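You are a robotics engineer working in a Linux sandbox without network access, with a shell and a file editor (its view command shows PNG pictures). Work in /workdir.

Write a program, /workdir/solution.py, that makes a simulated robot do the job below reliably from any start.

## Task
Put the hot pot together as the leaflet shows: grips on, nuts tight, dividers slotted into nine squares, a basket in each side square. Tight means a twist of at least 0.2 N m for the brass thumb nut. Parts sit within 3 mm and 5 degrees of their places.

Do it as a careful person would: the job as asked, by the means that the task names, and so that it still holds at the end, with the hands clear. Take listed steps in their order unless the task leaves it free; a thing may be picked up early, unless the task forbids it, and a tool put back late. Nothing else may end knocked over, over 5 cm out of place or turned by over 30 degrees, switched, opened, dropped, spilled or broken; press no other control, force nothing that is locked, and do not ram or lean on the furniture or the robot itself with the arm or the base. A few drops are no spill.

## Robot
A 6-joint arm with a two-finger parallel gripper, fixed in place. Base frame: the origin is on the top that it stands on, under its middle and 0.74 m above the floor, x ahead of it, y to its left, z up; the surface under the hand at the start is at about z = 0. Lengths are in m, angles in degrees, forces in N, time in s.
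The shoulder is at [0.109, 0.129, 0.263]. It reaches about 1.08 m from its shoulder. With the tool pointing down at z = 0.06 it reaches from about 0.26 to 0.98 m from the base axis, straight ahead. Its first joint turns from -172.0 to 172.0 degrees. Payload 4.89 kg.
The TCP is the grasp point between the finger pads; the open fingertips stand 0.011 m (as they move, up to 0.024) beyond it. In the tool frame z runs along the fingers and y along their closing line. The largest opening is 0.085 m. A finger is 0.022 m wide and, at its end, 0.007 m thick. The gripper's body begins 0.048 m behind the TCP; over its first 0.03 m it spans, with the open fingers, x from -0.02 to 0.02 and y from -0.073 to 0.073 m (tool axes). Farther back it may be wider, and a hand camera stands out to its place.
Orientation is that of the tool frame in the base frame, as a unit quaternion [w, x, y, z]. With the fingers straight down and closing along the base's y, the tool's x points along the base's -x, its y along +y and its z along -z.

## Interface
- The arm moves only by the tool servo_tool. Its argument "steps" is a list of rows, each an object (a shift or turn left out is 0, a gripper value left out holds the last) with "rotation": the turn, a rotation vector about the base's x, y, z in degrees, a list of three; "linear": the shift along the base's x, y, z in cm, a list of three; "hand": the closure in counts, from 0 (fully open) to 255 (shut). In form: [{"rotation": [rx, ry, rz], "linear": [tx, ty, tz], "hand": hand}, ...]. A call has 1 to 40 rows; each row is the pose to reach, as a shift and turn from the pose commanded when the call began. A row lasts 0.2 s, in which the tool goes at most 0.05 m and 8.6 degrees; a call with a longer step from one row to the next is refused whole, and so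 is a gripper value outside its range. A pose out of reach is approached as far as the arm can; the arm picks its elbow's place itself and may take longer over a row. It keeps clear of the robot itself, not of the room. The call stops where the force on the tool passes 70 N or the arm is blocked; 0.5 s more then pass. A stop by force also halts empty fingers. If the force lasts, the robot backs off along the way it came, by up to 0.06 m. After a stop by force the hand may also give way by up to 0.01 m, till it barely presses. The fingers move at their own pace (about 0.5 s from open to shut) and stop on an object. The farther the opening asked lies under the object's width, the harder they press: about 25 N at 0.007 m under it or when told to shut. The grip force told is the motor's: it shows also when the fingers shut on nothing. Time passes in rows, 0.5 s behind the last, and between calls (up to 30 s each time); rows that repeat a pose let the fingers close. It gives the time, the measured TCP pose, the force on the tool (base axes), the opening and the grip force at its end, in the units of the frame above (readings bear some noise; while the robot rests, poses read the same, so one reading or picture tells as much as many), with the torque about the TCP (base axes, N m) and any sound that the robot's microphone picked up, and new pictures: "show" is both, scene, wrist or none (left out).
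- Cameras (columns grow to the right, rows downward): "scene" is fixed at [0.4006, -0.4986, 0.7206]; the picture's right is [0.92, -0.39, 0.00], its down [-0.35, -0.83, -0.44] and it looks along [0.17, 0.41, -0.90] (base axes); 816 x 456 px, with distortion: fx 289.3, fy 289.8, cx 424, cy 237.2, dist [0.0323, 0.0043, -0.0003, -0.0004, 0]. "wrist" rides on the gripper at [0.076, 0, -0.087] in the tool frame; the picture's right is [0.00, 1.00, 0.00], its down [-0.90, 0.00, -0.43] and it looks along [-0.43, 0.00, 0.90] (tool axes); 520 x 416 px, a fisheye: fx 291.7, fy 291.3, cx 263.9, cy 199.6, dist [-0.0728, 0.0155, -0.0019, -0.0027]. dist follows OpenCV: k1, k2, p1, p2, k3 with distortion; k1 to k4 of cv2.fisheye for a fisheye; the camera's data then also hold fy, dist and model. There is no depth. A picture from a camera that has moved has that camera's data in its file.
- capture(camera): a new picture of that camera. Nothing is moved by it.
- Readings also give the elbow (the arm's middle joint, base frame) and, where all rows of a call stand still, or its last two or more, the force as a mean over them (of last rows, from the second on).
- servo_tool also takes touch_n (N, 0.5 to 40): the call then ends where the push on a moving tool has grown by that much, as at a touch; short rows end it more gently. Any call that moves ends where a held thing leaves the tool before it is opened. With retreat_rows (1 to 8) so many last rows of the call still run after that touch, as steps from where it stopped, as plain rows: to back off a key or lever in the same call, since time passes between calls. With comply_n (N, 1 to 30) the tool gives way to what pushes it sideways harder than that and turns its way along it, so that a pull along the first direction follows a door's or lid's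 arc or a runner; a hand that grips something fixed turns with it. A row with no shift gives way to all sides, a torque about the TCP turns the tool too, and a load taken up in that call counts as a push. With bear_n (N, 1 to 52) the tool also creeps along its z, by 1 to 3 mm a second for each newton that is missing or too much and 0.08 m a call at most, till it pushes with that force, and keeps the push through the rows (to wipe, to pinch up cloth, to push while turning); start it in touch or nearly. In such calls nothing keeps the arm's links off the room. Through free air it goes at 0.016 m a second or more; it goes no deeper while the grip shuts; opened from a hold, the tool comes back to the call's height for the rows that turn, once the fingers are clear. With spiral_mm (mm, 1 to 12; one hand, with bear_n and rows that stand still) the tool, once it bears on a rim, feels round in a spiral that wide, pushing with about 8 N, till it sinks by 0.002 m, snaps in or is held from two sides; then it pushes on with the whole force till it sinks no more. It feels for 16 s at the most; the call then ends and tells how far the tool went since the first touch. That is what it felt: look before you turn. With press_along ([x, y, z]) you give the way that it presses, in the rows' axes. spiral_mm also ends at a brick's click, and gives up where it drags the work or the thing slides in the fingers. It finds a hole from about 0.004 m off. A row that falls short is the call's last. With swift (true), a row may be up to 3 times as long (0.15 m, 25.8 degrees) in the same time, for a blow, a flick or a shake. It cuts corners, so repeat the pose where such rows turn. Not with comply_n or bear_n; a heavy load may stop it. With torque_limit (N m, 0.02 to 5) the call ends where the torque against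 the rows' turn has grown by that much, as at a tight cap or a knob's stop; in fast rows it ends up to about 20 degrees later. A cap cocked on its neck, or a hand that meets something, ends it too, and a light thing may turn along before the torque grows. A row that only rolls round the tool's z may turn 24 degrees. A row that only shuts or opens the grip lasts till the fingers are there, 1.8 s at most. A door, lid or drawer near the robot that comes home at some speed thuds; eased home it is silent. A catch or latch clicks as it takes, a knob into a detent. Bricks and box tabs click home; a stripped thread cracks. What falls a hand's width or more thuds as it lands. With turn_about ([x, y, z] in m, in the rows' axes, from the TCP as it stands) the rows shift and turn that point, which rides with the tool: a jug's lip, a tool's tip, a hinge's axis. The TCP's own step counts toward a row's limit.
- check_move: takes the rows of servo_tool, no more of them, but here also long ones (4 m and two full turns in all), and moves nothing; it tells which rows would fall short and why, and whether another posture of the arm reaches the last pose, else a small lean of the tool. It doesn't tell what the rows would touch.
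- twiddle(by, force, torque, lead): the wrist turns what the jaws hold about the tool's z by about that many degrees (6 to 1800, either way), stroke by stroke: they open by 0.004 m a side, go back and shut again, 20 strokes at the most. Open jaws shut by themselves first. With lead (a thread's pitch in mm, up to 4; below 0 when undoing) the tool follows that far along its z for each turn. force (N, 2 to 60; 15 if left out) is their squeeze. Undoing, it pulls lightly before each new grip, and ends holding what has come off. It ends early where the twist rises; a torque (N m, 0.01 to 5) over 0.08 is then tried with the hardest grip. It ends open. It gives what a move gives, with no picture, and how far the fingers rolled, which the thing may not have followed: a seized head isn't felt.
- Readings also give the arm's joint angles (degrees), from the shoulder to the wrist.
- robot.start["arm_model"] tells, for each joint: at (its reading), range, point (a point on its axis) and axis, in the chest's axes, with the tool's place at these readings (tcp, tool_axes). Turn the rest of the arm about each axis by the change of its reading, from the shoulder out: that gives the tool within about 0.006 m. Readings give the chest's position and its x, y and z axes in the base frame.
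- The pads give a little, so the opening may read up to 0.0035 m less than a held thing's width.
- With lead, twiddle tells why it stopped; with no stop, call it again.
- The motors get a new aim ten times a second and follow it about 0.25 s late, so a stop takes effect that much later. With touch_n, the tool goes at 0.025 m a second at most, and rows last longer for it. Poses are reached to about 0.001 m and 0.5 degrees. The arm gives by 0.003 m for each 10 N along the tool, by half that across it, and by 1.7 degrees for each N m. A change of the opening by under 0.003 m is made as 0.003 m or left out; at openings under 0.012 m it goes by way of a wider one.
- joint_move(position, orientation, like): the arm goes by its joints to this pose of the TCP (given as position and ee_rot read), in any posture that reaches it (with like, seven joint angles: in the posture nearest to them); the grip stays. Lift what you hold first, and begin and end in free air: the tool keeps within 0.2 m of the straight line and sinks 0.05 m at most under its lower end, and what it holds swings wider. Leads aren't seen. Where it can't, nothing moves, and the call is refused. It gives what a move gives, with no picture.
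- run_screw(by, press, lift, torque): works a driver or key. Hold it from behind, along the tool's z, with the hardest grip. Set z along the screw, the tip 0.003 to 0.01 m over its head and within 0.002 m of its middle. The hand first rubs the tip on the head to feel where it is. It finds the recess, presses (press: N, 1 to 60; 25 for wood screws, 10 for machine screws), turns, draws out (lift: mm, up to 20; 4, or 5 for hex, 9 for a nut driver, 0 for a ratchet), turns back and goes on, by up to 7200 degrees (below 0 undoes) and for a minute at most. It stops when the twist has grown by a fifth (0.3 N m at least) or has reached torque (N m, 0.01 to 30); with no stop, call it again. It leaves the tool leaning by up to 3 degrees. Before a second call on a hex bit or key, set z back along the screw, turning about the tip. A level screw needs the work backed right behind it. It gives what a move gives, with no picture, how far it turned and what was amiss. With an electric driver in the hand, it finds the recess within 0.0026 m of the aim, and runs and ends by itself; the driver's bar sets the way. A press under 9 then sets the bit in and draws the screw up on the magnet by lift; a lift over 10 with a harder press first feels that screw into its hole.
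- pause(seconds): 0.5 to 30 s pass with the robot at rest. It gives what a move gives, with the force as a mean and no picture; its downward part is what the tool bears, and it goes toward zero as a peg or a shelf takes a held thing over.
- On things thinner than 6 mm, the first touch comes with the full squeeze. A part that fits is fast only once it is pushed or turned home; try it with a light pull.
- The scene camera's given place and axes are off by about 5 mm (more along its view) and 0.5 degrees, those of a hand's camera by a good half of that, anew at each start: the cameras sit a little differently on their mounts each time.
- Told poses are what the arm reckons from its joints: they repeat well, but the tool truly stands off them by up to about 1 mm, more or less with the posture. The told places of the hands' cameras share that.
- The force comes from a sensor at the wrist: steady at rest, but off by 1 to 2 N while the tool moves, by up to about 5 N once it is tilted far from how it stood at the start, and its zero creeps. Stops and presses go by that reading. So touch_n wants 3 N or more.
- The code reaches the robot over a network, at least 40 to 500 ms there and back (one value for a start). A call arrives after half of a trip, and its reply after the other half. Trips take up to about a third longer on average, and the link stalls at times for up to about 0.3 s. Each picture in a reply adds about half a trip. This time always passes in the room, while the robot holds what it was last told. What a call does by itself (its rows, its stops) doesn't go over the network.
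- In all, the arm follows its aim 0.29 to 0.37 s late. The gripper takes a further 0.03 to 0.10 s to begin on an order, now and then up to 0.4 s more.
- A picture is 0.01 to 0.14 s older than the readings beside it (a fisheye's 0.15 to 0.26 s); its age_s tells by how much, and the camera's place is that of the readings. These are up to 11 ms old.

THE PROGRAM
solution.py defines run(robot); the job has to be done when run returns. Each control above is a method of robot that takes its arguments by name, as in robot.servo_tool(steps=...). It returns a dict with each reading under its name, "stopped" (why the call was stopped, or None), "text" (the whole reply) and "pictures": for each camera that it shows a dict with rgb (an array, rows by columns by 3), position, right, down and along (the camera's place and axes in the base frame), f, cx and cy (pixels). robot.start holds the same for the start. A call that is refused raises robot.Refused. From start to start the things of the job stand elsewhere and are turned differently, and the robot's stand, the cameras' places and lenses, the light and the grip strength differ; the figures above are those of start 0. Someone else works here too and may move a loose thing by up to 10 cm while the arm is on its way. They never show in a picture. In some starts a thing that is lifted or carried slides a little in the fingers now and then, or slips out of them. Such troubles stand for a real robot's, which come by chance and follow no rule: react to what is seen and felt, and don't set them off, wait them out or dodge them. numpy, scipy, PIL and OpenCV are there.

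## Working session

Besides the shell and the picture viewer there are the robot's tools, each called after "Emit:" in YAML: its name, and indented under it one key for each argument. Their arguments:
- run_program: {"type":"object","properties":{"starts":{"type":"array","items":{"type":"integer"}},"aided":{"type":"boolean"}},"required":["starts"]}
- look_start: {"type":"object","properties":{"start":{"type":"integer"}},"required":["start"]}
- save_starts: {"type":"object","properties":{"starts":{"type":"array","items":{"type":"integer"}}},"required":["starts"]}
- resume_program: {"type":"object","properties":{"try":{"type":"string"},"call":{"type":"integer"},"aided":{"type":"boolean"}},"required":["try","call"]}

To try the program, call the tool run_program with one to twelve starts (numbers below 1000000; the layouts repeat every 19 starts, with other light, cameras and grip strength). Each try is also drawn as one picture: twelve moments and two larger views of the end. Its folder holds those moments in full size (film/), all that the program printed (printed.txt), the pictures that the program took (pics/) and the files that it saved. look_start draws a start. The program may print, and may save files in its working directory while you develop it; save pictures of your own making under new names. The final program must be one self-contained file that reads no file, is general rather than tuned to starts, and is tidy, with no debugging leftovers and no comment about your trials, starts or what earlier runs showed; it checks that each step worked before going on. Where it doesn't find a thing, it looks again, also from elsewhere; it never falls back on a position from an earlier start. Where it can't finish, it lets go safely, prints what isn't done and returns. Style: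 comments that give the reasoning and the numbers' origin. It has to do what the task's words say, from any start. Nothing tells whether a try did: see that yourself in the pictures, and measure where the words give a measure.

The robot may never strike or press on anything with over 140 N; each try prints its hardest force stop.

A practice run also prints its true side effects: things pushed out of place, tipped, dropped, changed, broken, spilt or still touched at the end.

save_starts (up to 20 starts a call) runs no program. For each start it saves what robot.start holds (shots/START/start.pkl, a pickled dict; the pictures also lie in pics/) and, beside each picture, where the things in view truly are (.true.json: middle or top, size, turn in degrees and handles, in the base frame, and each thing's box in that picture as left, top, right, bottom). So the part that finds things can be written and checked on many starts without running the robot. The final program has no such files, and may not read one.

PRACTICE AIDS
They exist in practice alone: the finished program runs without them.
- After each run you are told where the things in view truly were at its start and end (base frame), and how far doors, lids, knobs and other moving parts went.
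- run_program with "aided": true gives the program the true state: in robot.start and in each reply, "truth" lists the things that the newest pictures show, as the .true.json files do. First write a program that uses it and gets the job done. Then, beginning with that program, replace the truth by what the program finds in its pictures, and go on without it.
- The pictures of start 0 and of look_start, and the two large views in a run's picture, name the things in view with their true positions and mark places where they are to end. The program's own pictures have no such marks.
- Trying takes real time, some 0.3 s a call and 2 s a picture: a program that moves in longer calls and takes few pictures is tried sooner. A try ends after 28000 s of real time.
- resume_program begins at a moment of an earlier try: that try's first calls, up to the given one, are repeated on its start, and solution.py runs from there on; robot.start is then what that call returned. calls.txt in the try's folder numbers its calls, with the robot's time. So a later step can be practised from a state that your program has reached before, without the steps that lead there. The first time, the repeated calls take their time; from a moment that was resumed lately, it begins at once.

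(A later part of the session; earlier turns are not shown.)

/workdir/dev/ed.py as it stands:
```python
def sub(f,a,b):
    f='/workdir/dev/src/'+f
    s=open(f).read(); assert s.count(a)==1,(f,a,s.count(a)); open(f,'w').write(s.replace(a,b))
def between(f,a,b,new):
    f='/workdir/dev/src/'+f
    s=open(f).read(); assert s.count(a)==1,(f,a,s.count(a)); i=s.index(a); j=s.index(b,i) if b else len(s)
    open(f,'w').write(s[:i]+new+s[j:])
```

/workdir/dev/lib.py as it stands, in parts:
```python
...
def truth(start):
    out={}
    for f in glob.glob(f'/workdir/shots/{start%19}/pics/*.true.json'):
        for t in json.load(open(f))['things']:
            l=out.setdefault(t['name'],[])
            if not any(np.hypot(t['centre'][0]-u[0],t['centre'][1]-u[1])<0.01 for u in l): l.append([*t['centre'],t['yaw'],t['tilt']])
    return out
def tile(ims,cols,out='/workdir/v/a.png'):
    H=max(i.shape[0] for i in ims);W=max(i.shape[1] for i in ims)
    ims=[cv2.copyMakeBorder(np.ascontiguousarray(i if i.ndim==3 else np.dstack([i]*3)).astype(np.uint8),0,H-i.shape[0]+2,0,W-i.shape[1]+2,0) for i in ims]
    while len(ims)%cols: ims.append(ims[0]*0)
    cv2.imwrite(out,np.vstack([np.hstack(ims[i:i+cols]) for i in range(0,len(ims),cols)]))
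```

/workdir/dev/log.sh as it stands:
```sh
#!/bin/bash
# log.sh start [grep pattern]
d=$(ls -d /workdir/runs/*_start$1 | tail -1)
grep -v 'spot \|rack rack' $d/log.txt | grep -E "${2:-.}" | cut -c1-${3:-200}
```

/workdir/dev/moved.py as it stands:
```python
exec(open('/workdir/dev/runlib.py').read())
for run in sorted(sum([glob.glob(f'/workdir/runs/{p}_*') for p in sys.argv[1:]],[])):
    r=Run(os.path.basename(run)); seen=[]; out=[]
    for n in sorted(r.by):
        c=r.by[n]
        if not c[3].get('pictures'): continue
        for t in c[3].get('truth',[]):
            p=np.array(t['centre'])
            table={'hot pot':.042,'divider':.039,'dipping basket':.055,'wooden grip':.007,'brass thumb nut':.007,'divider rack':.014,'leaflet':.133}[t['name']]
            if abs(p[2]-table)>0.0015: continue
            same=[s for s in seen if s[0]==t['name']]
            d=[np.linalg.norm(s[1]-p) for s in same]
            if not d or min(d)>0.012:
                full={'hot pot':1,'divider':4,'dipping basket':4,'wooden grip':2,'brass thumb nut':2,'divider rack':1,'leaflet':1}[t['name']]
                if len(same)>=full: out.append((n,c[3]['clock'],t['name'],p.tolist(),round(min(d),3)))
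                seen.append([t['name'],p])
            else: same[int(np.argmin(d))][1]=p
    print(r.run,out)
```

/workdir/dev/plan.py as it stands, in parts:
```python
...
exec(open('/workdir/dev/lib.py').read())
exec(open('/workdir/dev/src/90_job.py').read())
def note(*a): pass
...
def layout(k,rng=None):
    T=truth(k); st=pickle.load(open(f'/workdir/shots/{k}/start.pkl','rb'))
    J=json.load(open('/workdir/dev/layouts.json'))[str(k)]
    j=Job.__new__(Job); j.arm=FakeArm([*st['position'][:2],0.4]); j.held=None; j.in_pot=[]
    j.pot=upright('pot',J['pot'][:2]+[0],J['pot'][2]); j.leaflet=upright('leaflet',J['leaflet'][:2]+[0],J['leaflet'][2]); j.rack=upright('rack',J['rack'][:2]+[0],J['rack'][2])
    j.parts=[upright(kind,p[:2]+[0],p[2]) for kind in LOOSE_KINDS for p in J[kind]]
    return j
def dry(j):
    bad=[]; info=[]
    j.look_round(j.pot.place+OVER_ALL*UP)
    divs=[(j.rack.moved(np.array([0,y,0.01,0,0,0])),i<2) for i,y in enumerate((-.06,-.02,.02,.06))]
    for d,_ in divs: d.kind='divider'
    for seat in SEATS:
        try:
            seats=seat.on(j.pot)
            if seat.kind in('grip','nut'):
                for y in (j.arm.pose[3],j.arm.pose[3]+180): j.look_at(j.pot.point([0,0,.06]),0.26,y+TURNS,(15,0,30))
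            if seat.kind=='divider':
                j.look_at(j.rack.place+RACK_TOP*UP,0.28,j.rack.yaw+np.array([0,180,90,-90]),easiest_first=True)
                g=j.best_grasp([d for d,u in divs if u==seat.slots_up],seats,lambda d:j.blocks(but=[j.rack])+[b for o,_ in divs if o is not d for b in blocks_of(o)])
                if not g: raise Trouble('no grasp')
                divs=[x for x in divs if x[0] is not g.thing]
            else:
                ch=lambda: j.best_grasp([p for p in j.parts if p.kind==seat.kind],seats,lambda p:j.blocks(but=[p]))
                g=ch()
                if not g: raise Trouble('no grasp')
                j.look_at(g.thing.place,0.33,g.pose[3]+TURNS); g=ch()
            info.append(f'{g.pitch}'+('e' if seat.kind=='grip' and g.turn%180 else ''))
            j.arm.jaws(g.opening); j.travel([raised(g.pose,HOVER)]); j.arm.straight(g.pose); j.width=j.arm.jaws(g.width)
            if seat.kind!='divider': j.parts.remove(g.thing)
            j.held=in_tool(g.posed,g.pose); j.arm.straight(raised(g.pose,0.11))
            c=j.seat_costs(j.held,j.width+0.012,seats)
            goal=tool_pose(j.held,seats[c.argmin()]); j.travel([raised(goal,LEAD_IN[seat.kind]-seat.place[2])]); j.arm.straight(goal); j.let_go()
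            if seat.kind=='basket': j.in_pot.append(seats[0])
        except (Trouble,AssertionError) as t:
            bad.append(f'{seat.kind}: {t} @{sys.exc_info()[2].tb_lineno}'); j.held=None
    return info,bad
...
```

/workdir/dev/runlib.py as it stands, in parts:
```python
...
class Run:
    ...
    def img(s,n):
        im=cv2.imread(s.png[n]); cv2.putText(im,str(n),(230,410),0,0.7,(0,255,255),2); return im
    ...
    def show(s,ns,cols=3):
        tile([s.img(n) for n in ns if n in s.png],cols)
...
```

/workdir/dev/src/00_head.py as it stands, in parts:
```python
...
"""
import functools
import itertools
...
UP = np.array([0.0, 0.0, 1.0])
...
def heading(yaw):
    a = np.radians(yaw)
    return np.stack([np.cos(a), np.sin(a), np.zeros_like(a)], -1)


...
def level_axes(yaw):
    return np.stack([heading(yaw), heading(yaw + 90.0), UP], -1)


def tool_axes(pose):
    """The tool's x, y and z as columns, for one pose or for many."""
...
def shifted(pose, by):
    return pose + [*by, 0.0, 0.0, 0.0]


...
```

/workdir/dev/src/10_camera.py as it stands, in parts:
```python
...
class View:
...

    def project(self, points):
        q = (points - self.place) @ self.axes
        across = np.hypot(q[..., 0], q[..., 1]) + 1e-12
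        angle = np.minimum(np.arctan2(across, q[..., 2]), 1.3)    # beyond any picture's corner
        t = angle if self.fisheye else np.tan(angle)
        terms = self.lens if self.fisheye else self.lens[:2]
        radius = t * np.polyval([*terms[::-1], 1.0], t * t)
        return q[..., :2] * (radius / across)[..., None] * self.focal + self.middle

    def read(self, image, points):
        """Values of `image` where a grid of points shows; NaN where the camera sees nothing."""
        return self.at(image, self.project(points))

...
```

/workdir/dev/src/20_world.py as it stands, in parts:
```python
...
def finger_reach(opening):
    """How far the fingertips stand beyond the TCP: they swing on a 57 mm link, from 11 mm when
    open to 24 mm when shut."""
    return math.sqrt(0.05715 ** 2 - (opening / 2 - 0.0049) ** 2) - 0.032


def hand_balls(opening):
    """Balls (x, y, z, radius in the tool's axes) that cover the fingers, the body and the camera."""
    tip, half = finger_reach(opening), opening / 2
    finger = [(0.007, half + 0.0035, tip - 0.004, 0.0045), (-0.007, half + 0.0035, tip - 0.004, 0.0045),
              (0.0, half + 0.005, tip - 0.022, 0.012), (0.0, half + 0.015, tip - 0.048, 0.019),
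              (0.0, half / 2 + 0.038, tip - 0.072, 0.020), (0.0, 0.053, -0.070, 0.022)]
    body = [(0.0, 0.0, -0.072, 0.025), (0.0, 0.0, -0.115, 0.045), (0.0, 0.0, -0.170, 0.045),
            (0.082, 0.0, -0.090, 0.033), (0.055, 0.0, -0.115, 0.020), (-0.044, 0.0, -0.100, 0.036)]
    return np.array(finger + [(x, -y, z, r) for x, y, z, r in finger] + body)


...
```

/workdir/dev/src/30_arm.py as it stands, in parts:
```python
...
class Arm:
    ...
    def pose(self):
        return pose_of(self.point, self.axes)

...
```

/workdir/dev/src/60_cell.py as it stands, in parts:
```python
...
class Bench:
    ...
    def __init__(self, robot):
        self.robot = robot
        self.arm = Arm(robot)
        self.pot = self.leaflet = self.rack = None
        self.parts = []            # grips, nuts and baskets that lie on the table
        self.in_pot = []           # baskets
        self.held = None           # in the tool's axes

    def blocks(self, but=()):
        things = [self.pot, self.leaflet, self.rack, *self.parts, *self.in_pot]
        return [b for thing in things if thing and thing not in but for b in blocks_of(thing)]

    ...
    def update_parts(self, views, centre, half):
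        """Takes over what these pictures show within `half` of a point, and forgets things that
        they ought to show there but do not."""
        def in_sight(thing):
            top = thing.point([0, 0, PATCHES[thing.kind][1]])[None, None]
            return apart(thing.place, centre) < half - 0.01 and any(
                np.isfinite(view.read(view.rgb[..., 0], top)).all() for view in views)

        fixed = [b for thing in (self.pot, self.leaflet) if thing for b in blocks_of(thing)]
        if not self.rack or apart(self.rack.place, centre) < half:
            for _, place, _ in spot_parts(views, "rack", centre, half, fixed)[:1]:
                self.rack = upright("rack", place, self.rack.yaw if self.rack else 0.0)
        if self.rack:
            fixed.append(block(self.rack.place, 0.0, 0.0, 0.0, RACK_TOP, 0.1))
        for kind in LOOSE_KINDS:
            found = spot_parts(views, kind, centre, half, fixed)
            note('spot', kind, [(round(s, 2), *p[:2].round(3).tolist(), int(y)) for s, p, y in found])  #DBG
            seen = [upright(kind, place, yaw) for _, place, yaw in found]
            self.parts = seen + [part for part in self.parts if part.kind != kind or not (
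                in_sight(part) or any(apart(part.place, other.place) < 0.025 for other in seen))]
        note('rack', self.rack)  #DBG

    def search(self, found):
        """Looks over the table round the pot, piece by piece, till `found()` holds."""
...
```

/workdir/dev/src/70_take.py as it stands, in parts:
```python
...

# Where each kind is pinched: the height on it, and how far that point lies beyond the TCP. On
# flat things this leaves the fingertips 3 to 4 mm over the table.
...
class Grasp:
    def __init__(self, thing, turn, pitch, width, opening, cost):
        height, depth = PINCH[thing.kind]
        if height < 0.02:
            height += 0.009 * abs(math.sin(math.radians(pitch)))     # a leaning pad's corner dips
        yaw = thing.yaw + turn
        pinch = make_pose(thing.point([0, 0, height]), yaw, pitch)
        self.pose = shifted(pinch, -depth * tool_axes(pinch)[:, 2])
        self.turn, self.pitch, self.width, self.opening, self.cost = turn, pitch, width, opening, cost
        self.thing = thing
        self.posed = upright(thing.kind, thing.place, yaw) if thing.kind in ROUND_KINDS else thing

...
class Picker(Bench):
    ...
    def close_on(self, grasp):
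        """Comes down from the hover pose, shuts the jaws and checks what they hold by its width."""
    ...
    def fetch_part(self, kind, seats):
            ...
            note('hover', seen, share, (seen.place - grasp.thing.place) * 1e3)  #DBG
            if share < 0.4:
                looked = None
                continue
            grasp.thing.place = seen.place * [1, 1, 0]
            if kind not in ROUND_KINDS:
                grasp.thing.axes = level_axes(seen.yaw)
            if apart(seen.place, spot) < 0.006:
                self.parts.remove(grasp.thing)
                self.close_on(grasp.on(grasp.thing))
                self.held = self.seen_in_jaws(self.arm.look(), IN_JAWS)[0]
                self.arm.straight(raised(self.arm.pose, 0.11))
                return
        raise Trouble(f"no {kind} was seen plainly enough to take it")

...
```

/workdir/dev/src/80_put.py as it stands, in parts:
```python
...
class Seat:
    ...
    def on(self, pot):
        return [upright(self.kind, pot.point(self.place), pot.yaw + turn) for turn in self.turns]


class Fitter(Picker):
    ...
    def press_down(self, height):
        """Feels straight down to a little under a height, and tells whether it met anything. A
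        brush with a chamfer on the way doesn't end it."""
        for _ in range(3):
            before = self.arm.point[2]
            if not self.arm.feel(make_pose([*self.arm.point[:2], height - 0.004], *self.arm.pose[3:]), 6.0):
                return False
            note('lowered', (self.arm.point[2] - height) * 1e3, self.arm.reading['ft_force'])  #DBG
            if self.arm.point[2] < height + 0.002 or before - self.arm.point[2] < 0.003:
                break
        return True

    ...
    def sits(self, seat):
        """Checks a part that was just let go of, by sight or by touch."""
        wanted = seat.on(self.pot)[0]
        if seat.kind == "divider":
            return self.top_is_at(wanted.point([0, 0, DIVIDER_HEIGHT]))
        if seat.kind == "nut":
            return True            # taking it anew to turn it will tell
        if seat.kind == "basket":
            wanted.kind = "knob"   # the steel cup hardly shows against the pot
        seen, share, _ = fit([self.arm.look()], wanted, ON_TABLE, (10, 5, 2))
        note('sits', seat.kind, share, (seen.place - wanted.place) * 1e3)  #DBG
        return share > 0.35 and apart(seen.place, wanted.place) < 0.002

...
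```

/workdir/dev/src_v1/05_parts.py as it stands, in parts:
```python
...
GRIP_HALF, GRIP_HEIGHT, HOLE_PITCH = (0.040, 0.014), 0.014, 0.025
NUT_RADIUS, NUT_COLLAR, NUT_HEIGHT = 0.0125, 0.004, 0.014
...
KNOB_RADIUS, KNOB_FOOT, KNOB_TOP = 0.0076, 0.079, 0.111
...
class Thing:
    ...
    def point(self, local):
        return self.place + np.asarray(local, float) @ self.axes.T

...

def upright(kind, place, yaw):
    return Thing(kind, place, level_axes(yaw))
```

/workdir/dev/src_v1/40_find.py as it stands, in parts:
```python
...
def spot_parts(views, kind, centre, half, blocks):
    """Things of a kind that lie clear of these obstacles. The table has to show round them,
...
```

Emit:
run_program:
  starts: [13,14,15,16,17,18]
  aided: true

```text
start 13: the program ran to its end; ended at 1100 s after 326 calls; force stops 0; side effects: divider is still touched; picture: runs/019_start13/film.png
truly, at the start (base frame, m): hot pot middle [0.309, -0.487, 0.042], turned -175.0 degrees; divider middle [0.261, -0.105, 0.039], turned 24.0 degrees; divider middle [0.277, -0.142, 0.039], turned 24.0 degrees; divider middle [0.294, -0.178, 0.039], turned 24.0 degrees; divider middle [0.31, -0.215, 0.039], turned 24.0 degrees; dipping basket middle [0.287, -0.782, 0.055], turned 91.0 degrees; dipping basket middle [0.149, -0.704, 0.055], turned -44.0 degrees; dipping basket middle [0.297, -0.683, 0.055], turned 116.0 degrees; dipping basket middle [0.388, -0.908, 0.055], turned -175.0 degrees; wooden grip middle [0.195, -0.841, 0.007], turned 37.0 degrees; wooden grip middle [0.492, -0.836, 0.007], turned -4.0 degrees; brass thumb nut middle [0.484, -0.716, 0.007], turned 93.0 degrees; brass thumb nut middle [0.39, -0.679, 0.007], turned 154.0 degrees
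truly, at the end (base frame, m): hot pot middle [0.313, -0.483, 0.042], turned -176.0 degrees; divider middle [0.311, -0.447, 0.033], turned 4.0 degrees; divider middle [0.31, -0.45, 0.119], turned 5.0 degrees; divider middle [0.294, -0.178, 0.039], turned 24.0 degrees; divider middle [0.31, -0.215, 0.039], turned 24.0 degrees; dipping basket middle [0.287, -0.782, 0.055], turned 91.0 degrees; dipping basket middle [0.149, -0.704, 0.055], turned -44.0 degrees; dipping basket middle [0.297, -0.683, 0.055], turned 116.0 degrees; dipping basket middle [0.388, -0.908, 0.055], turned -175.0 degrees; wooden grip middle [0.46, -0.472, 0.065], turned 4.0 degrees; wooden grip middle [0.168, -0.493, 0.065], turned -176.0 degrees; brass thumb nut middle [0.459, -0.472, 0.079], turned 83.0 degrees; brass thumb nut middle [0.168, -0.494, 0.079], turned 131.0 degrees; leaflet middle [0.612, -0.395, 0.133], turned -87.0 degrees; divider rack middle [0.285, -0.16, 0.014], turned -66.0 degrees
divider: it does not sit
divider: the divider does not go into its place
divider: the divider does not go into its place

start 14: the program ran to its end; ended at 838 s after 247 calls; force stops 0; side effects: none; picture: runs/019_start14/film.png
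truly, at the start (base frame, m): hot pot middle [0.606, 0.189, 0.042], turned -136.0 degrees; divider middle [0.805, 0.515, 0.039], turned -21.0 degrees; divider middle [0.791, 0.477, 0.039], turned -21.0 degrees; divider middle [0.777, 0.44, 0.039], turned -21.0 degrees; divider middle [0.762, 0.402, 0.039], turned -21.0 degrees; dipping basket middle [0.467, 0.33, 0.055], turned -132.0 degrees; dipping basket middle [0.551, -0.178, 0.055], turned 119.0 degrees; dipping basket middle [0.558, -0.074, 0.055], turned 42.0 degrees; dipping basket middle [0.311, -0.12, 0.055], turned 56.0 degrees; wooden grip middle [0.267, -0.236, 0.007], turned -122.0 degrees; wooden grip middle [0.406, 0.012, 0.007], turned -141.0 degrees; brass thumb nut middle [0.258, 0.155, 0.007], turned 161.0 degrees; brass thumb nut middle [0.488, 0.023, 0.007], turned 99.0 degrees; leaflet middle [0.812, 0.052, 0.133], turned -136.0 degrees
truly, at the end (base frame, m): hot pot middle [0.603, 0.187, 0.042], turned -136.0 degrees; divider middle [0.805, 0.515, 0.039], turned -21.0 degrees; divider middle [0.791, 0.477, 0.039], turned -21.0 degrees; divider middle [0.777, 0.44, 0.039], turned -21.0 degrees; divider middle [0.762, 0.402, 0.039], turned -21.0 degrees; dipping basket middle [0.467, 0.33, 0.055], turned -132.0 degrees; dipping basket middle [0.551, -0.178, 0.055], turned 119.0 degrees; dipping basket middle [0.558, -0.074, 0.055], turned 42.0 degrees; dipping basket middle [0.311, -0.12, 0.055], turned 56.0 degrees; wooden grip middle [0.498, 0.084, 0.065], turned -136.0 degrees; wooden grip middle [0.708, 0.289, 0.065], turned -136.0 degrees; brass thumb nut middle [0.708, 0.289, 0.079], turned 133.0 degrees; brass thumb nut middle [0.708, 0.292, 0.093], turned 101.0 degrees; divider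 rack middle [0.784, 0.459, 0.014], turned -111.0 degrees; leaflet middle [0.812, 0.052, 0.133], turned -136.0 degrees
nut: the nut does not come tight on its grip
nut: the nut does not come tight on its grip
nut: it is nowhere to be seen on the table

start 15: the program ran to its end; ended at 260 s after 126 calls; force stops 0; side effects: none; picture: runs/019_start15/film.png
truly, at the start (base frame, m): 
truly, at the end (base frame, m): 
grip: the jaws shut to 0.0 mm, which is no grip
grip: no grip was seen plainly enough to take it
grip: no grip was seen plainly enough to take it

start 16: the program ran to its end; ended at 744 s after 198 calls; force stops 0; side effects: none; picture: runs/019_start16/film.png
truly, at the start (base frame, m): hot pot middle [0.204, 0.557, 0.042], turned -170.0 degrees; divider middle [0.295, 0.946, 0.039], turned -3.0 degrees; divider middle [0.293, 0.906, 0.039], turned -3.0 degrees; divider middle [0.291, 0.866, 0.039], turned -3.0 degrees; divider middle [0.29, 0.826, 0.039], turned -3.0 degrees; dipping basket middle [0.308, 0.072, 0.055], turned -171.0 degrees; dipping basket middle [0.126, 0.346, 0.055], turned 104.0 degrees; dipping basket middle [0.442, 0.437, 0.055], turned -107.0 degrees; dipping basket middle [0.233, 0.259, 0.055], turned -6.0 degrees; wooden grip middle [0.468, 0.115, 0.007], turned -124.0 degrees; wooden grip middle [0.326, 0.322, 0.007], turned 41.0 degrees; brass thumb nut middle [0.398, 0.345, 0.007], turned -118.0 degrees; brass thumb nut middle [0.291, 0.18, 0.007], turned -177.0 degrees
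truly, at the end (base frame, m): hot pot middle [0.204, 0.555, 0.042], turned -170.0 degrees; divider middle [0.295, 0.946, 0.039], turned -3.0 degrees; divider middle [0.293, 0.906, 0.039], turned -3.0 degrees; divider middle [0.291, 0.866, 0.039], turned -3.0 degrees; divider middle [0.29, 0.826, 0.039], turned -3.0 degrees; dipping basket middle [0.308, 0.072, 0.055], turned -171.0 degrees; dipping basket middle [0.126, 0.346, 0.055], turned 104.0 degrees; dipping basket middle [0.442, 0.437, 0.055], turned -107.0 degrees; dipping basket middle [0.233, 0.259, 0.055], turned -6.0 degrees; wooden grip middle [0.349, 0.58, 0.065], turned 10.0 degrees; wooden grip middle [0.061, 0.53, 0.065], turned 10.0 degrees; brass thumb nut middle [0.061, 0.53, 0.079], turned -86.0 degrees; brass thumb nut middle [0.348, 0.58, 0.079], turned -153.0 degrees; divider rack middle [0.292, 0.886, 0.014], turned -93.0 degrees
divider: the dividers stand out of reach
divider: the dividers stand out of reach
divider: the dividers stand out of reach

start 17: the program ran to its end; ended at 292 s after 126 calls; force stops 0; side effects: none; picture: runs/019_start17/film.png
truly, at the start (base frame, m): hot pot middle [0.305, -0.45, 0.042], turned -90.0 degrees; divider middle [0.41, -0.084, 0.039], turned -13.0 degrees; divider middle [0.401, -0.124, 0.039], turned -13.0 degrees; divider middle [0.393, -0.163, 0.039], turned -13.0 degrees; divider middle [0.384, -0.202, 0.039], turned -13.0 degrees; dipping basket middle [0.46, -0.578, 0.055], turned 1.0 degrees; dipping basket middle [0.459, -0.842, 0.055], turned -35.0 degrees; dipping basket middle [0.135, -0.514, 0.055], turned -48.0 degrees; dipping basket middle [0.211, -0.785, 0.055], turned -65.0 degrees; wooden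 grip middle [0.324, -0.758, 0.007], turned 76.0 degrees; wooden grip middle [0.366, -0.949, 0.007], turned -68.0 degrees; brass thumb nut middle [0.305, -0.849, 0.007], turned 55.0 degrees; brass thumb nut middle [0.106, -0.799, 0.007], turned 121.0 degrees
truly, at the end (base frame, m): hot pot middle [0.305, -0.45, 0.042], turned -90.0 degrees; divider middle [0.41, -0.084, 0.039], turned -13.0 degrees; divider middle [0.401, -0.124, 0.039], turned -13.0 degrees; divider middle [0.393, -0.163, 0.039], turned -13.0 degrees; divider middle [0.384, -0.202, 0.039], turned -13.0 degrees; dipping basket middle [0.46, -0.578, 0.055], turned 1.0 degrees; dipping basket middle [0.459, -0.842, 0.055], turned -35.0 degrees; dipping basket middle [0.135, -0.514, 0.055], turned -48.0 degrees; dipping basket middle [0.211, -0.785, 0.055], turned -65.0 degrees; wooden grip middle [0.305, -0.304, 0.065], turned 90.0 degrees; wooden grip middle [0.347, -0.995, 0.007], turned -51.0 degrees; brass thumb nut middle [0.305, -0.849, 0.007], turned 55.0 degrees; brass thumb nut middle [0.106, -0.799, 0.007], turned 121.0 degrees; divider rack middle [0.397, -0.143, 0.014], turned -103.0 degrees
grip: the jaws shut to 0.0 mm, which is no grip
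grip: no grip was seen plainly enough to take it
grip: no grip was seen plainly enough to take it

start 18: the program ran to its end; ended at 818 s after 226 calls; force stops 0; side effects: none; picture: runs/019_start18/film.png
truly, at the start (base frame, m): 
truly, at the end (base frame, m): 
nut: the nut does not come tight on its grip
nut: it is nowhere to be seen on the table
nut: it is nowhere to be seen on the table
```

```bash
cd /workdir; dev/log.sh 13 . 140 | sed -n '/== divider/,$p' | grep -v 'divider divider\|STOP' | head -9; for s in 14 18; do echo "-- $s"; dev/log.sh $s 'twiddle|lowered|TROUBLE|== ' 150| grep -v STOP | awk '/== nut/{c++} c>=2' | head -12; done; for s in 15 17; do echo "-- $s"; dev/log.sh $s 'hover|grasp|TROUBLE' 150 | tail -22 | head -9; done; python3 dev/moved.py 019
```

```text
[176 743.5] == divider
[186 774.3] hover -0.375 0.8456
[192 786.8] grasp divider[260.8,-105.4,10.0 yaw 24.00 tilt 0.0,0.0] 0 -20 0.0021 [  0.26  -0.1    0.07  24.26 -20.14   0.03]
[195 793.6] pot pot with two grips[309.4,-484.5,0.3 yaw 5.42 tilt -0.0,-0.0] 0.918 [-0.18  1.76  0.29]
[199 807.4] lowered -0.1092 (0.1 -1.9 3.2)
[205 822.0] TROUBLE it does not sit
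[212 837.8] hover -0.625 0.9418
[218 850.2] grasp divider[277.4,-141.9,10.0 yaw 24.00 tilt 0.0,0.0] 0 -20 0.0021 [  0.28  -0.14   0.07  24.25 -20.14  -0.56]
[221 856.8] pot pot with two grips[309.5,-484.3,0.2 yaw 5.88 tilt 0.0,-0.0] 0.9426 [0.0735 0.2627 0.2352]
-- 14
-- 18
[128 428.3] == nut
[157 486.2] lowered 0.3704 (-0.3 -0.7 0.1)
[168 546.0] twiddle [ 103.3  -105.69] (fingers rolled: 720.0 strokes: 5) ()
[169 597.9] twiddle [ 101.4  -105.85] (fingers rolled: 720.0 strokes: 6) ()
[170 649.2] twiddle [  99.5  -105.84] (fingers rolled: 720.0 strokes: 6) ()
[172 662.5] twiddle [ 101.8  -124.71] (fingers rolled: 9.0 strokes: 2 stopped: the twist at the wrist rose to the torque asked for) ()
[173 674.4] twiddle (fingers rolled: 0.0 strokes: 2 stopped: the twist at the wrist rose to the torque asked for)
[178 686.0] TROUBLE the nut does not come tight on its grip
[205 757.8] TROUBLE it is nowhere to be seen on the table
[225 816.6] TROUBLE it is nowhere to be seen on the table
-- 15
[35 82.0] hover grip[434.9,-757.5,-0.0 yaw 29.83 tilt 0.0,-0.0] 0.9922 [ 0.4969 -0.5206 -0.0048]
[41 93.8] grasp grip[434.9,-757.5,-0.0 yaw 29.83 tilt 0.0,0.0] 0 0 0.0281 [ 0.43 -0.76  0.03 30.13  0.19  0.17]
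[63 140.3] hover grip[428.1,-925.9,0.0 yaw 55.35 tilt 0.0,0.0] 1 [-0.2949 -0.9078  0.0059]
[69 152.8] grasp grip[428.1,-925.9,0.0 yaw 55.35 tilt 0.0,0.0] 90 -30 0 [  0.42  -0.92   0.04 145.61 -30.42  -0.3 ]
[71 156.9] TROUBLE the jaws shut to 0.0 mm, which is no grip
[99 210.5] TROUBLE no grip was seen plainly enough to take it
[125 258.0] TROUBLE no grip was seen plainly enough to take it
-- 17
[35 91.8] hover grip[323.2,-757.6,-0.1 yaw -194.44 tilt 0.0,-0.0] 0.9297 [-0.8618  0.3365 -0.0683]
[41 105.1] grasp grip[323.2,-757.6,-0.0 yaw -194.44 tilt 0.0,0.0] 180 0 0.028 [  0.32  -0.76   0.03 -14.7    0.17   0.44]
[63 157.0] hover grip[364.4,-949.5,-0.0 yaw 22.33 tilt -0.0,0.0] 0.9453 [ 0.2835  0.4297 -0.0191]
[69 170.9] grasp grip[364.4,-949.5,-0.0 yaw 22.33 tilt 0.0,0.0] 90 -30 0 [  0.36  -0.94   0.03 112.49 -29.73  -0.49]
[71 175.1] TROUBLE the jaws shut to 0.0 mm, which is no grip
[99 235.3] TROUBLE no grip was seen plainly enough to take it
[125 289.7] TROUBLE no grip was seen plainly enough to take it
019_start13 []
019_start14 []
019_start15 []
019_start16 []
019_start17 [(72, 176.4, 'wooden grip', [0.347, -0.995, 0.007], np.float64(0.05))]
019_start18 []
```

```bash
cd /workdir; for s in 15 17; do grep -v 'rack rack\|spot nut\|spot basket' runs/019_start$s/log.txt | sed -n '/TROUBLE/,$p' | head -7 | cut -c1-120; done; cat > /tmp/a.py <<'EOF'
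exec(open('/workdir/dev/runlib.py').read())
ims=[]
for s in (15,17):
    r=Run(f'019_start{s}'); ns=[n for n in r.png if 62<n<80][:3]; ims+=[r.img(n) for n in ns]
tile(ims,3)
r=Run('019_start13')
for n in range(200,206): c=r.by[n][3]; print(n,c['position'],c['ft_force'],c['opening'],(c['stopped'] or '')[:40])
r=Run('019_start18')
for n in range(174,179): c=r.by[n][3]; print(n,c['position'],c['ft_force'],c['opening'],(c['stopped'] or '')[:40])
EOF
python3 /tmp/a.py
```

```text
[71 156.9] TROUBLE the jaws shut to 0.0 mm, which is no grip
[77 172.1] pot pot with one grip[330.4,-441.0,0.0 yaw 89.79 tilt 0.0,-0.0] 0.9905 [-0.1236  0.0395  0.033 ]
[79 176.0] spot grip ((0.87 0.353 -0.321 174))
[81 180.1] spot grip ((0.45 0.283 -0.291 0))
[83 183.3] spot grip ((0.5 0.377 -0.299 174))
[85 186.8] spot grip ((0.48 0.283 -0.293 174))
[87 190.2] spot grip ((0.5 0.377 -0.295 6))
[71 175.1] TROUBLE the jaws shut to 0.0 mm, which is no grip
[77 190.9] pot pot with one grip[304.1,-450.1,0.0 yaw 89.86 tilt 0.0,0.0] 0.9949 [-0.0238  0.0341  0.019 ]
[79 195.5] spot grip ((0.83 0.319 -0.328 0) (0.4 0.271 -0.332 0))
[81 200.1] spot grip ((0.42 0.257 -0.296 0))
[83 203.8] spot grip ((0.5 0.351 -0.304 6))
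[85 207.8] spot grip ((0.48 0.257 -0.302 0))
[87 211.8] spot grip ((0.49 0.351 -0.306 174))
200 [0.3099, -0.4485, 0.061] [-0.3, -2.0, 2.9] 0.014 
201 [0.3101, -0.4486, 0.1309] [0.2, -1.9, 2.0] 0.014 
202 [0.3101, -0.4486, 0.1308] [-0.2, -1.8, 2.3] 0.0 
203 [0.3069, -0.4517, 0.1219] [0.5, -1.2, 0.6] 0.0 
204 [0.307, -0.4516, 0.0854] [0.1, -0.4, 5.8] 0.0 
205 [0.307, -0.4512, 0.1547] [0.5, -0.8, -0.1] 0.0 
174 [0.3417, -0.6146, 0.1716] [-0.1, 0.4, -0.3] 0.0384 
175 [0.3417, -0.6146, 0.1716] [-0.2, 0.1, -0.4] 0.0 
176 [0.3399, -0.6136, 0.1456] [-1.1, 0.4, 0.2] 0.0 
177 [0.3402, -0.6139, 0.1099] [-0.9, 1.4, 5.5] 0.0 
178 [0.3388, -0.6135, 0.1782] [-1.1, 0.0, -0.9] 0.0 
```

View /workdir/v/a.png

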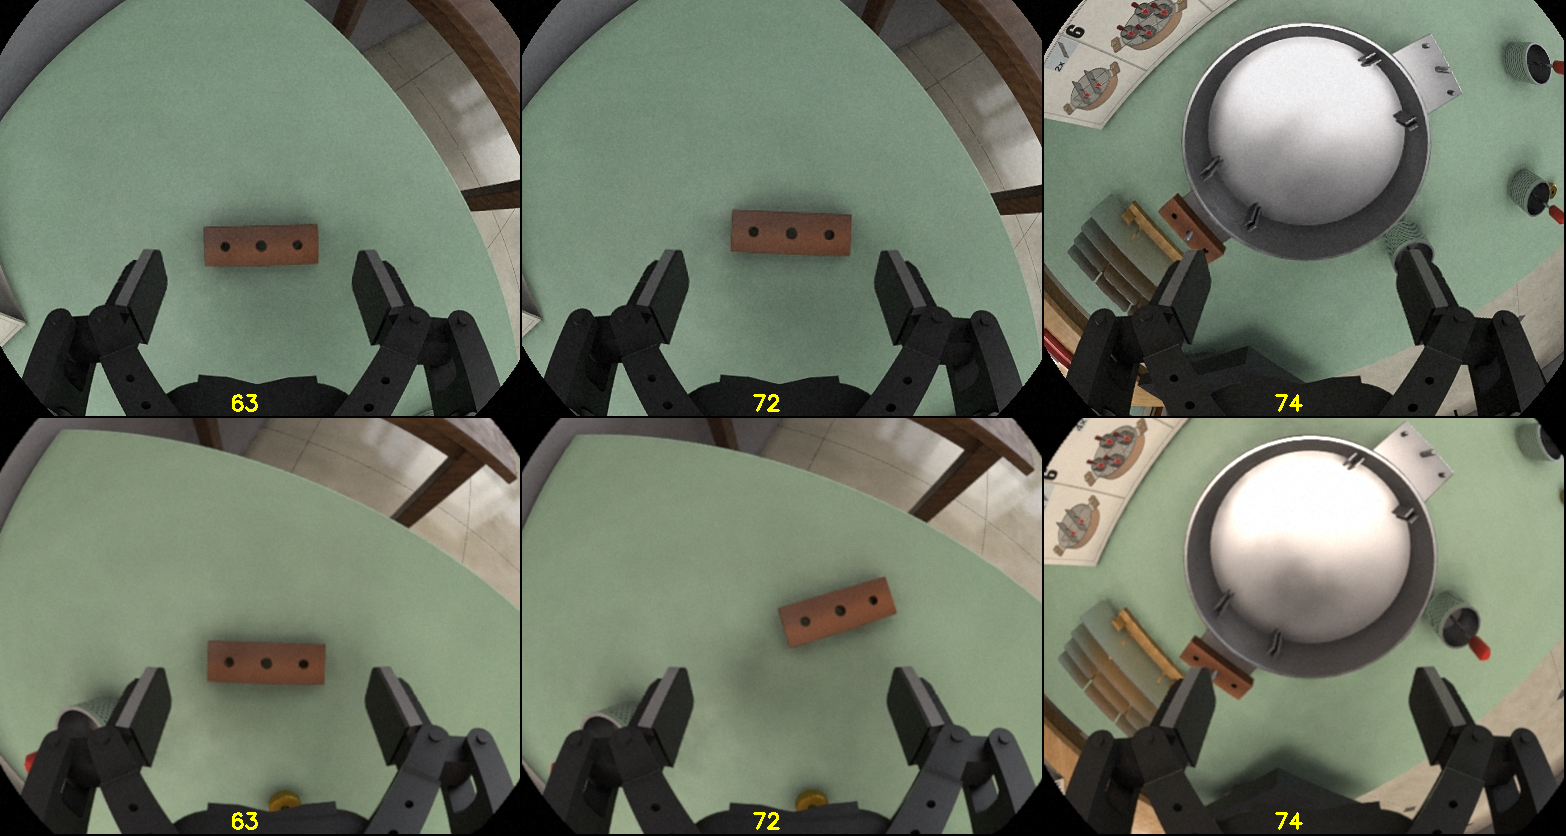

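```bash
cd /workdir/dev && cat > /tmp/e.py <<'EOF'
exec(open('/workdir/dev/ed.py').read())
between('70_take.py',"# Where each kind is pinched",'HOVER =','''# Where each kind is pinched: the height on it, and how far the fingertips go past that point. On
# flat things this leaves them 3 to 4 mm over the table.
PINCH = {"grip": (0.010, 0.0055), "nut": (0.011, 0.0055), "basket": (0.094, 0.013), "divider": (0.046, 0.012)}
''')
sub('70_take.py',"height, depth = PINCH[thing.kind]","height, past = PINCH[thing.kind]")
sub('70_take.py',"shifted(pinch, -depth * tool_axes(pinch)[:, 2])","shifted(pinch, (past - finger_reach(width)) * tool_axes(pinch)[:, 2])")
sub('20_world.py',"(opening / 2 - 0.0049) ** 2) - 0.032","(opening / 2 - 0.0049) ** 2) - 0.033")
sub('20_world.py',"tip, half = finger_reach(opening), opening / 2","tip, half = finger_reach(opening) + 0.001, opening / 2")
sub('80_put.py',"height - 0.004], *self.arm.pose[3:]), 6.0)","height - 0.007], *self.arm.pose[3:]), 6.0)")
sub('70_take.py','''                self.parts.remove(grasp.thing)
                self.close_on(grasp.on(grasp.thing))
''','''                self.close_on(grasp.on(grasp.thing))
                self.parts.remove(grasp.thing)
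''')
sub('00_head.py',"import functools","import copy\nimport functools")
sub('10_camera.py','''    def project(self, points):''','''    def without(self, bodies):
        """A copy that is blind where these convex bodies (each a set of points) show."""
        hidden = np.zeros(self.free.shape, np.uint8)
        for body in bodies:
            cv2.fillConvexPoly(hidden, cv2.convexHull(self.project(body).round().astype(np.int32)), 1)
        view = copy.copy(self)
        view.free = self.free & (cv2.dilate(hidden, np.ones((7, 7), np.uint8)) == 0)
        return view

    def project(self, points):''')
sub('05_parts.py','''def upright(kind, place, yaw):
    return Thing(kind, place, level_axes(yaw))
''','''def upright(kind, place, yaw):
    return Thing(kind, place, level_axes(yaw))


def box(half_x, half_y, low, high):
    return np.array(list(itertools.product((-half_x, half_x), (-half_y, half_y), (low, high))))


def rings(*levels):
    """Points round a turned body, given as (radius, height) pairs."""
    return np.vstack([radius * heading(np.arange(0.0, 360.0, 15.0)) + height * UP for radius, height in levels])


# The coloured body of each small part, as points of its convex hull.
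BODIES = {"grip": box(*GRIP_HALF, 0.0, GRIP_HEIGHT),
          "nut": rings((0.006, 0.0), (NUT_RADIUS, NUT_COLLAR), (NUT_RADIUS, NUT_HEIGHT)),
          "basket": rings((0.004, KNOB_FOOT), (KNOB_RADIUS, KNOB_FOOT + 0.006), (KNOB_RADIUS, KNOB_TOP - 0.006), (0.004, KNOB_TOP))}
''')
sub('60_cell.py','''        self.in_pot = []           # baskets
''','''        self.filled = []           # the pot's seats that have their parts
''')
sub('60_cell.py','''    def blocks(self, but=()):
        things = [self.pot, self.leaflet, self.rack, *self.parts, *self.in_pot]
''','''    def fitted(self, *kinds):
        return [seat.on(self.pot)[0] for seat in self.filled if seat.kind in kinds]

    def blocks(self, but=()):
        things = [self.pot, self.leaflet, self.rack, *self.parts, *self.fitted("basket")]
''')
sub('60_cell.py','''            found = spot_parts(views, kind, centre, half, fixed)
''','''            in_place = [part.point(BODIES[kind]) for part in self.fitted(kind)]
            found = spot_parts([view.without(in_place) for view in views], kind, centre, half, fixed)
''')
sub('90_job.py','''        if seat.kind == "basket":
            self.in_pot.append(seat.on(self.pot)[0])
''','''        self.filled.append(seat)
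''')
s=open('/workdir/dev/plan.py').read()
s=s.replace("j.in_pot=[]","j.filled=[]").replace("if seat.kind=='basket': j.in_pot.append(seats[0])","j.filled.append(seat)")
open('/workdir/dev/plan.py','w').write(s)
EOF
python3 /tmp/e.py && ./build.sh; cd /workdir; cat > /tmp/a.py <<'EOF'
import re,glob,json,ast
J={}
for k in range(19):
    for f in sorted(glob.glob(f'/workdir/runs/01[689]_start{k}/log.txt'))[::-1]:
        L=open(f).read()
        m=re.search(r'calib pot\[([-\d.]+),([-\d.]+),[-\d.]+ yaw ([-\d.]+).*?(leaflet\[([-\d.]+),([-\d.]+),[-\d.]+ yaw ([-\d.]+)|None)',L)
        if not m: continue
        d={'pot':[float(m[1])/1e3,float(m[2])/1e3,float(m[3])],'leaflet':[float(m[5])/1e3,float(m[6])/1e3,float(m[7])]}
        for kind in('grip','nut','basket'):
            l=re.search(rf'spot {kind} (.*)',L)[1]
            d[kind]=[[float(x) for x in t.split()[1:]] for t in re.findall(r'\(([-\d. ]+)\)',l)]
        m=re.search(r'rack rack\[([-\d.]+),([-\d.]+)',L); y=re.search(r'divider divider\[.*? yaw ([-\d.]+)',L)
        d['rack']=[float(m[1])/1e3,float(m[2])/1e3,float(y[1]) if y else None]
        J[k]=d; break
exec(open('/workdir/dev/lib.py').read())
for k,d in J.items():
    T=truth(k)
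    if d['rack'][2] is None:
        d['rack'][2]=T['divider'][0][3] if T else 0.0
        if not T: print('guess yaw',k)
    print(k,[len(d[x]) for x in('grip','nut','basket')],end='; ')
json.dump(J,open('/workdir/dev/layouts.json','w'))
EOF
python3 /tmp/a.py; python3 dev/plan.py
```

```text
1471 solution.py
0 [2, 2, 4]; 1 [2, 2, 4]; 2 [2, 2, 5]; 3 [2, 2, 4]; guess yaw 4
4 [2, 2, 4]; 5 [2, 2, 4]; 6 [2, 2, 4]; 7 [2, 2, 4]; 8 [2, 2, 4]; 9 [2, 2, 4]; 10 [2, 2, 4]; 11 [2, 2, 4]; 12 [2, 2, 4]; 13 [2, 2, 4]; 14 [2, 2, 4]; guess yaw 15
15 [2, 2, 4]; 16 [2, 2, 4]; 17 [2, 2, 4]; guess yaw 18
18 [2, 2, 4]; 0 0 0 0 0 -20 -20 -20 0 0 0 0 628 ['divider: no grasp @34'] 2
1 0 -45 0 -15 -20 -20 -20 -20 0 0 0 -30 682 [] 3
2 0 -15 0 0 -20 -20 -20 -20 0 0 -45 -45 815 [] 3
3 0 -30 0 -15 -20 -20 -20 -20 0 0 0 -30 717 [] 3
4 0 0 0 -15 -20 -20 -20 -20 0 0 -30 -45 757 [] 3
5 0 0 0 -15 -20 -20 -20 -20 0 0 0 0 670 [] 3
6 0 -30 0 -30 -20 -20 -20 -20 0 0 -30 -30 647 ['basket: the arm has no free way there @42'] 3
7 0 30 0 -15 -20 -20 -20 -20 0 0 0 -30 684 [] 3
8 0 0 0 0 -20 -20 -20 -20 0 0 0 -30 734 [] 2
9 0 -30 0 -30 -20 -20 -20 -20 0 0 -15 -30 739 [] 3
10 0 0 0 -30 -20 -20 -20 -20 0 0 -15 -30 708 [] 2
11 0 15e 0 15 -20 -20 -20 -20 0 0 0 -15 720 [] 2
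12 0 0 0 0 -20 -20 -20 -20 0 0 0 -30 668 [] 2
13 0 -15 0 0 -20 -20 -20 -30 0 0 0 -30 704 [] 2
14 0 0 -15 -15 -20 -20 -20 -20 0 0 0 0 703 [] 2
15 0 -30e 0 0 -20 -20 -20 -20 0 0 0 -15 702 [] 2
16 0 0 0 0 -20 0 0 -15 -15 609 ['divider: no grasp @34', 'divider: no grasp @34', 'divider: no grasp @34'] 2
17 0 -30e 0 0 -20 -20 -20 -20 0 0 0 -15 725 [] 2
18 -15 -15 -15 -30 -20 -20 -20 -20 0 0 0 0 706 [] 2
```

```bash
cd /workdir; ls dev dev/src runs | head -120; wc -l dev/src/*; cat dev/build.sh
```

```text
dev:
above.py
base.py
build.sh
cam.py
e1.py
e2.py
e3.py
e4.py
e5.py
e6.py
ed.py
fit1.npy
fit1.py
lay.py
layouts.json
lib.py
log.sh
moved.py
plan.py
rect1.py
rect2.py
rect3.py
runlib.py
sheet.py
slides.py
src
src_v1
t_cal.py
t_cls.py
t_col.py
t_div.py
t_fit.py
t_pot.py
t_shape.py
t_shape2.py
tools.py

dev/src:
00_head.py
05_parts.py
10_camera.py
20_world.py
30_arm.py
40_find.py
50_measure.py
60_cell.py
70_take.py
80_put.py
90_job.py
dbg.py
t1.py
t2.py
t3.py

runs:
002_start1
003_start3
004_start3
005_start3
006_start3
007_start3
008_start3
009_start3
010_start19
010_start20
010_start21
010_start22
010_start23
010_start24
010_start25
010_start26
010_start27
010_start28
011_start29
011_start30
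011_start31
011_start32
011_start33
011_start34
011_start35
011_start36
011_start37
012_start39
012_start42
012_start45
012_start50
012_start53
012_start54
012_start56
013_start3
014_start3
015_start3
016_start0
016_start3
017_start3
018_start1
018_start10
018_start11
018_start12
018_start13
018_start2
018_start4
018_start5
018_start6
018_start7
018_start8
018_start9
019_start13
019_start14
019_start15
019_start16
019_start17
019_start18
   80 dev/src/00_head.py
   54 dev/src/05_parts.py
   91 dev/src/10_camera.py
  122 dev/src/20_world.py
  164 dev/src/30_arm.py
  139 dev/src/40_find.py
  177 dev/src/50_measure.py
  159 dev/src/60_cell.py
  233 dev/src/70_take.py
  166 dev/src/80_put.py
   55 dev/src/90_job.py
   31 dev/src/dbg.py
   22 dev/src/t1.py
   11 dev/src/t2.py
   12 dev/src/t3.py
 1516 total
#!/bin/bash
# build.sh [final | test-file]
cd /workdir
if [ "$1" = final ]; then cat dev/src/[0-9][0-9]_*.py | grep -v '#DBG' > solution.py
elif [ -n "$1" ]; then cat dev/src/[0-8][0-9]_*.py dev/src/$1 dev/src/dbg.py > solution.py
else cat dev/src/[0-9][0-9]_*.py dev/src/dbg.py > solution.py; fi
python3 -m py_compile solution.py && wc -l solution.py
```

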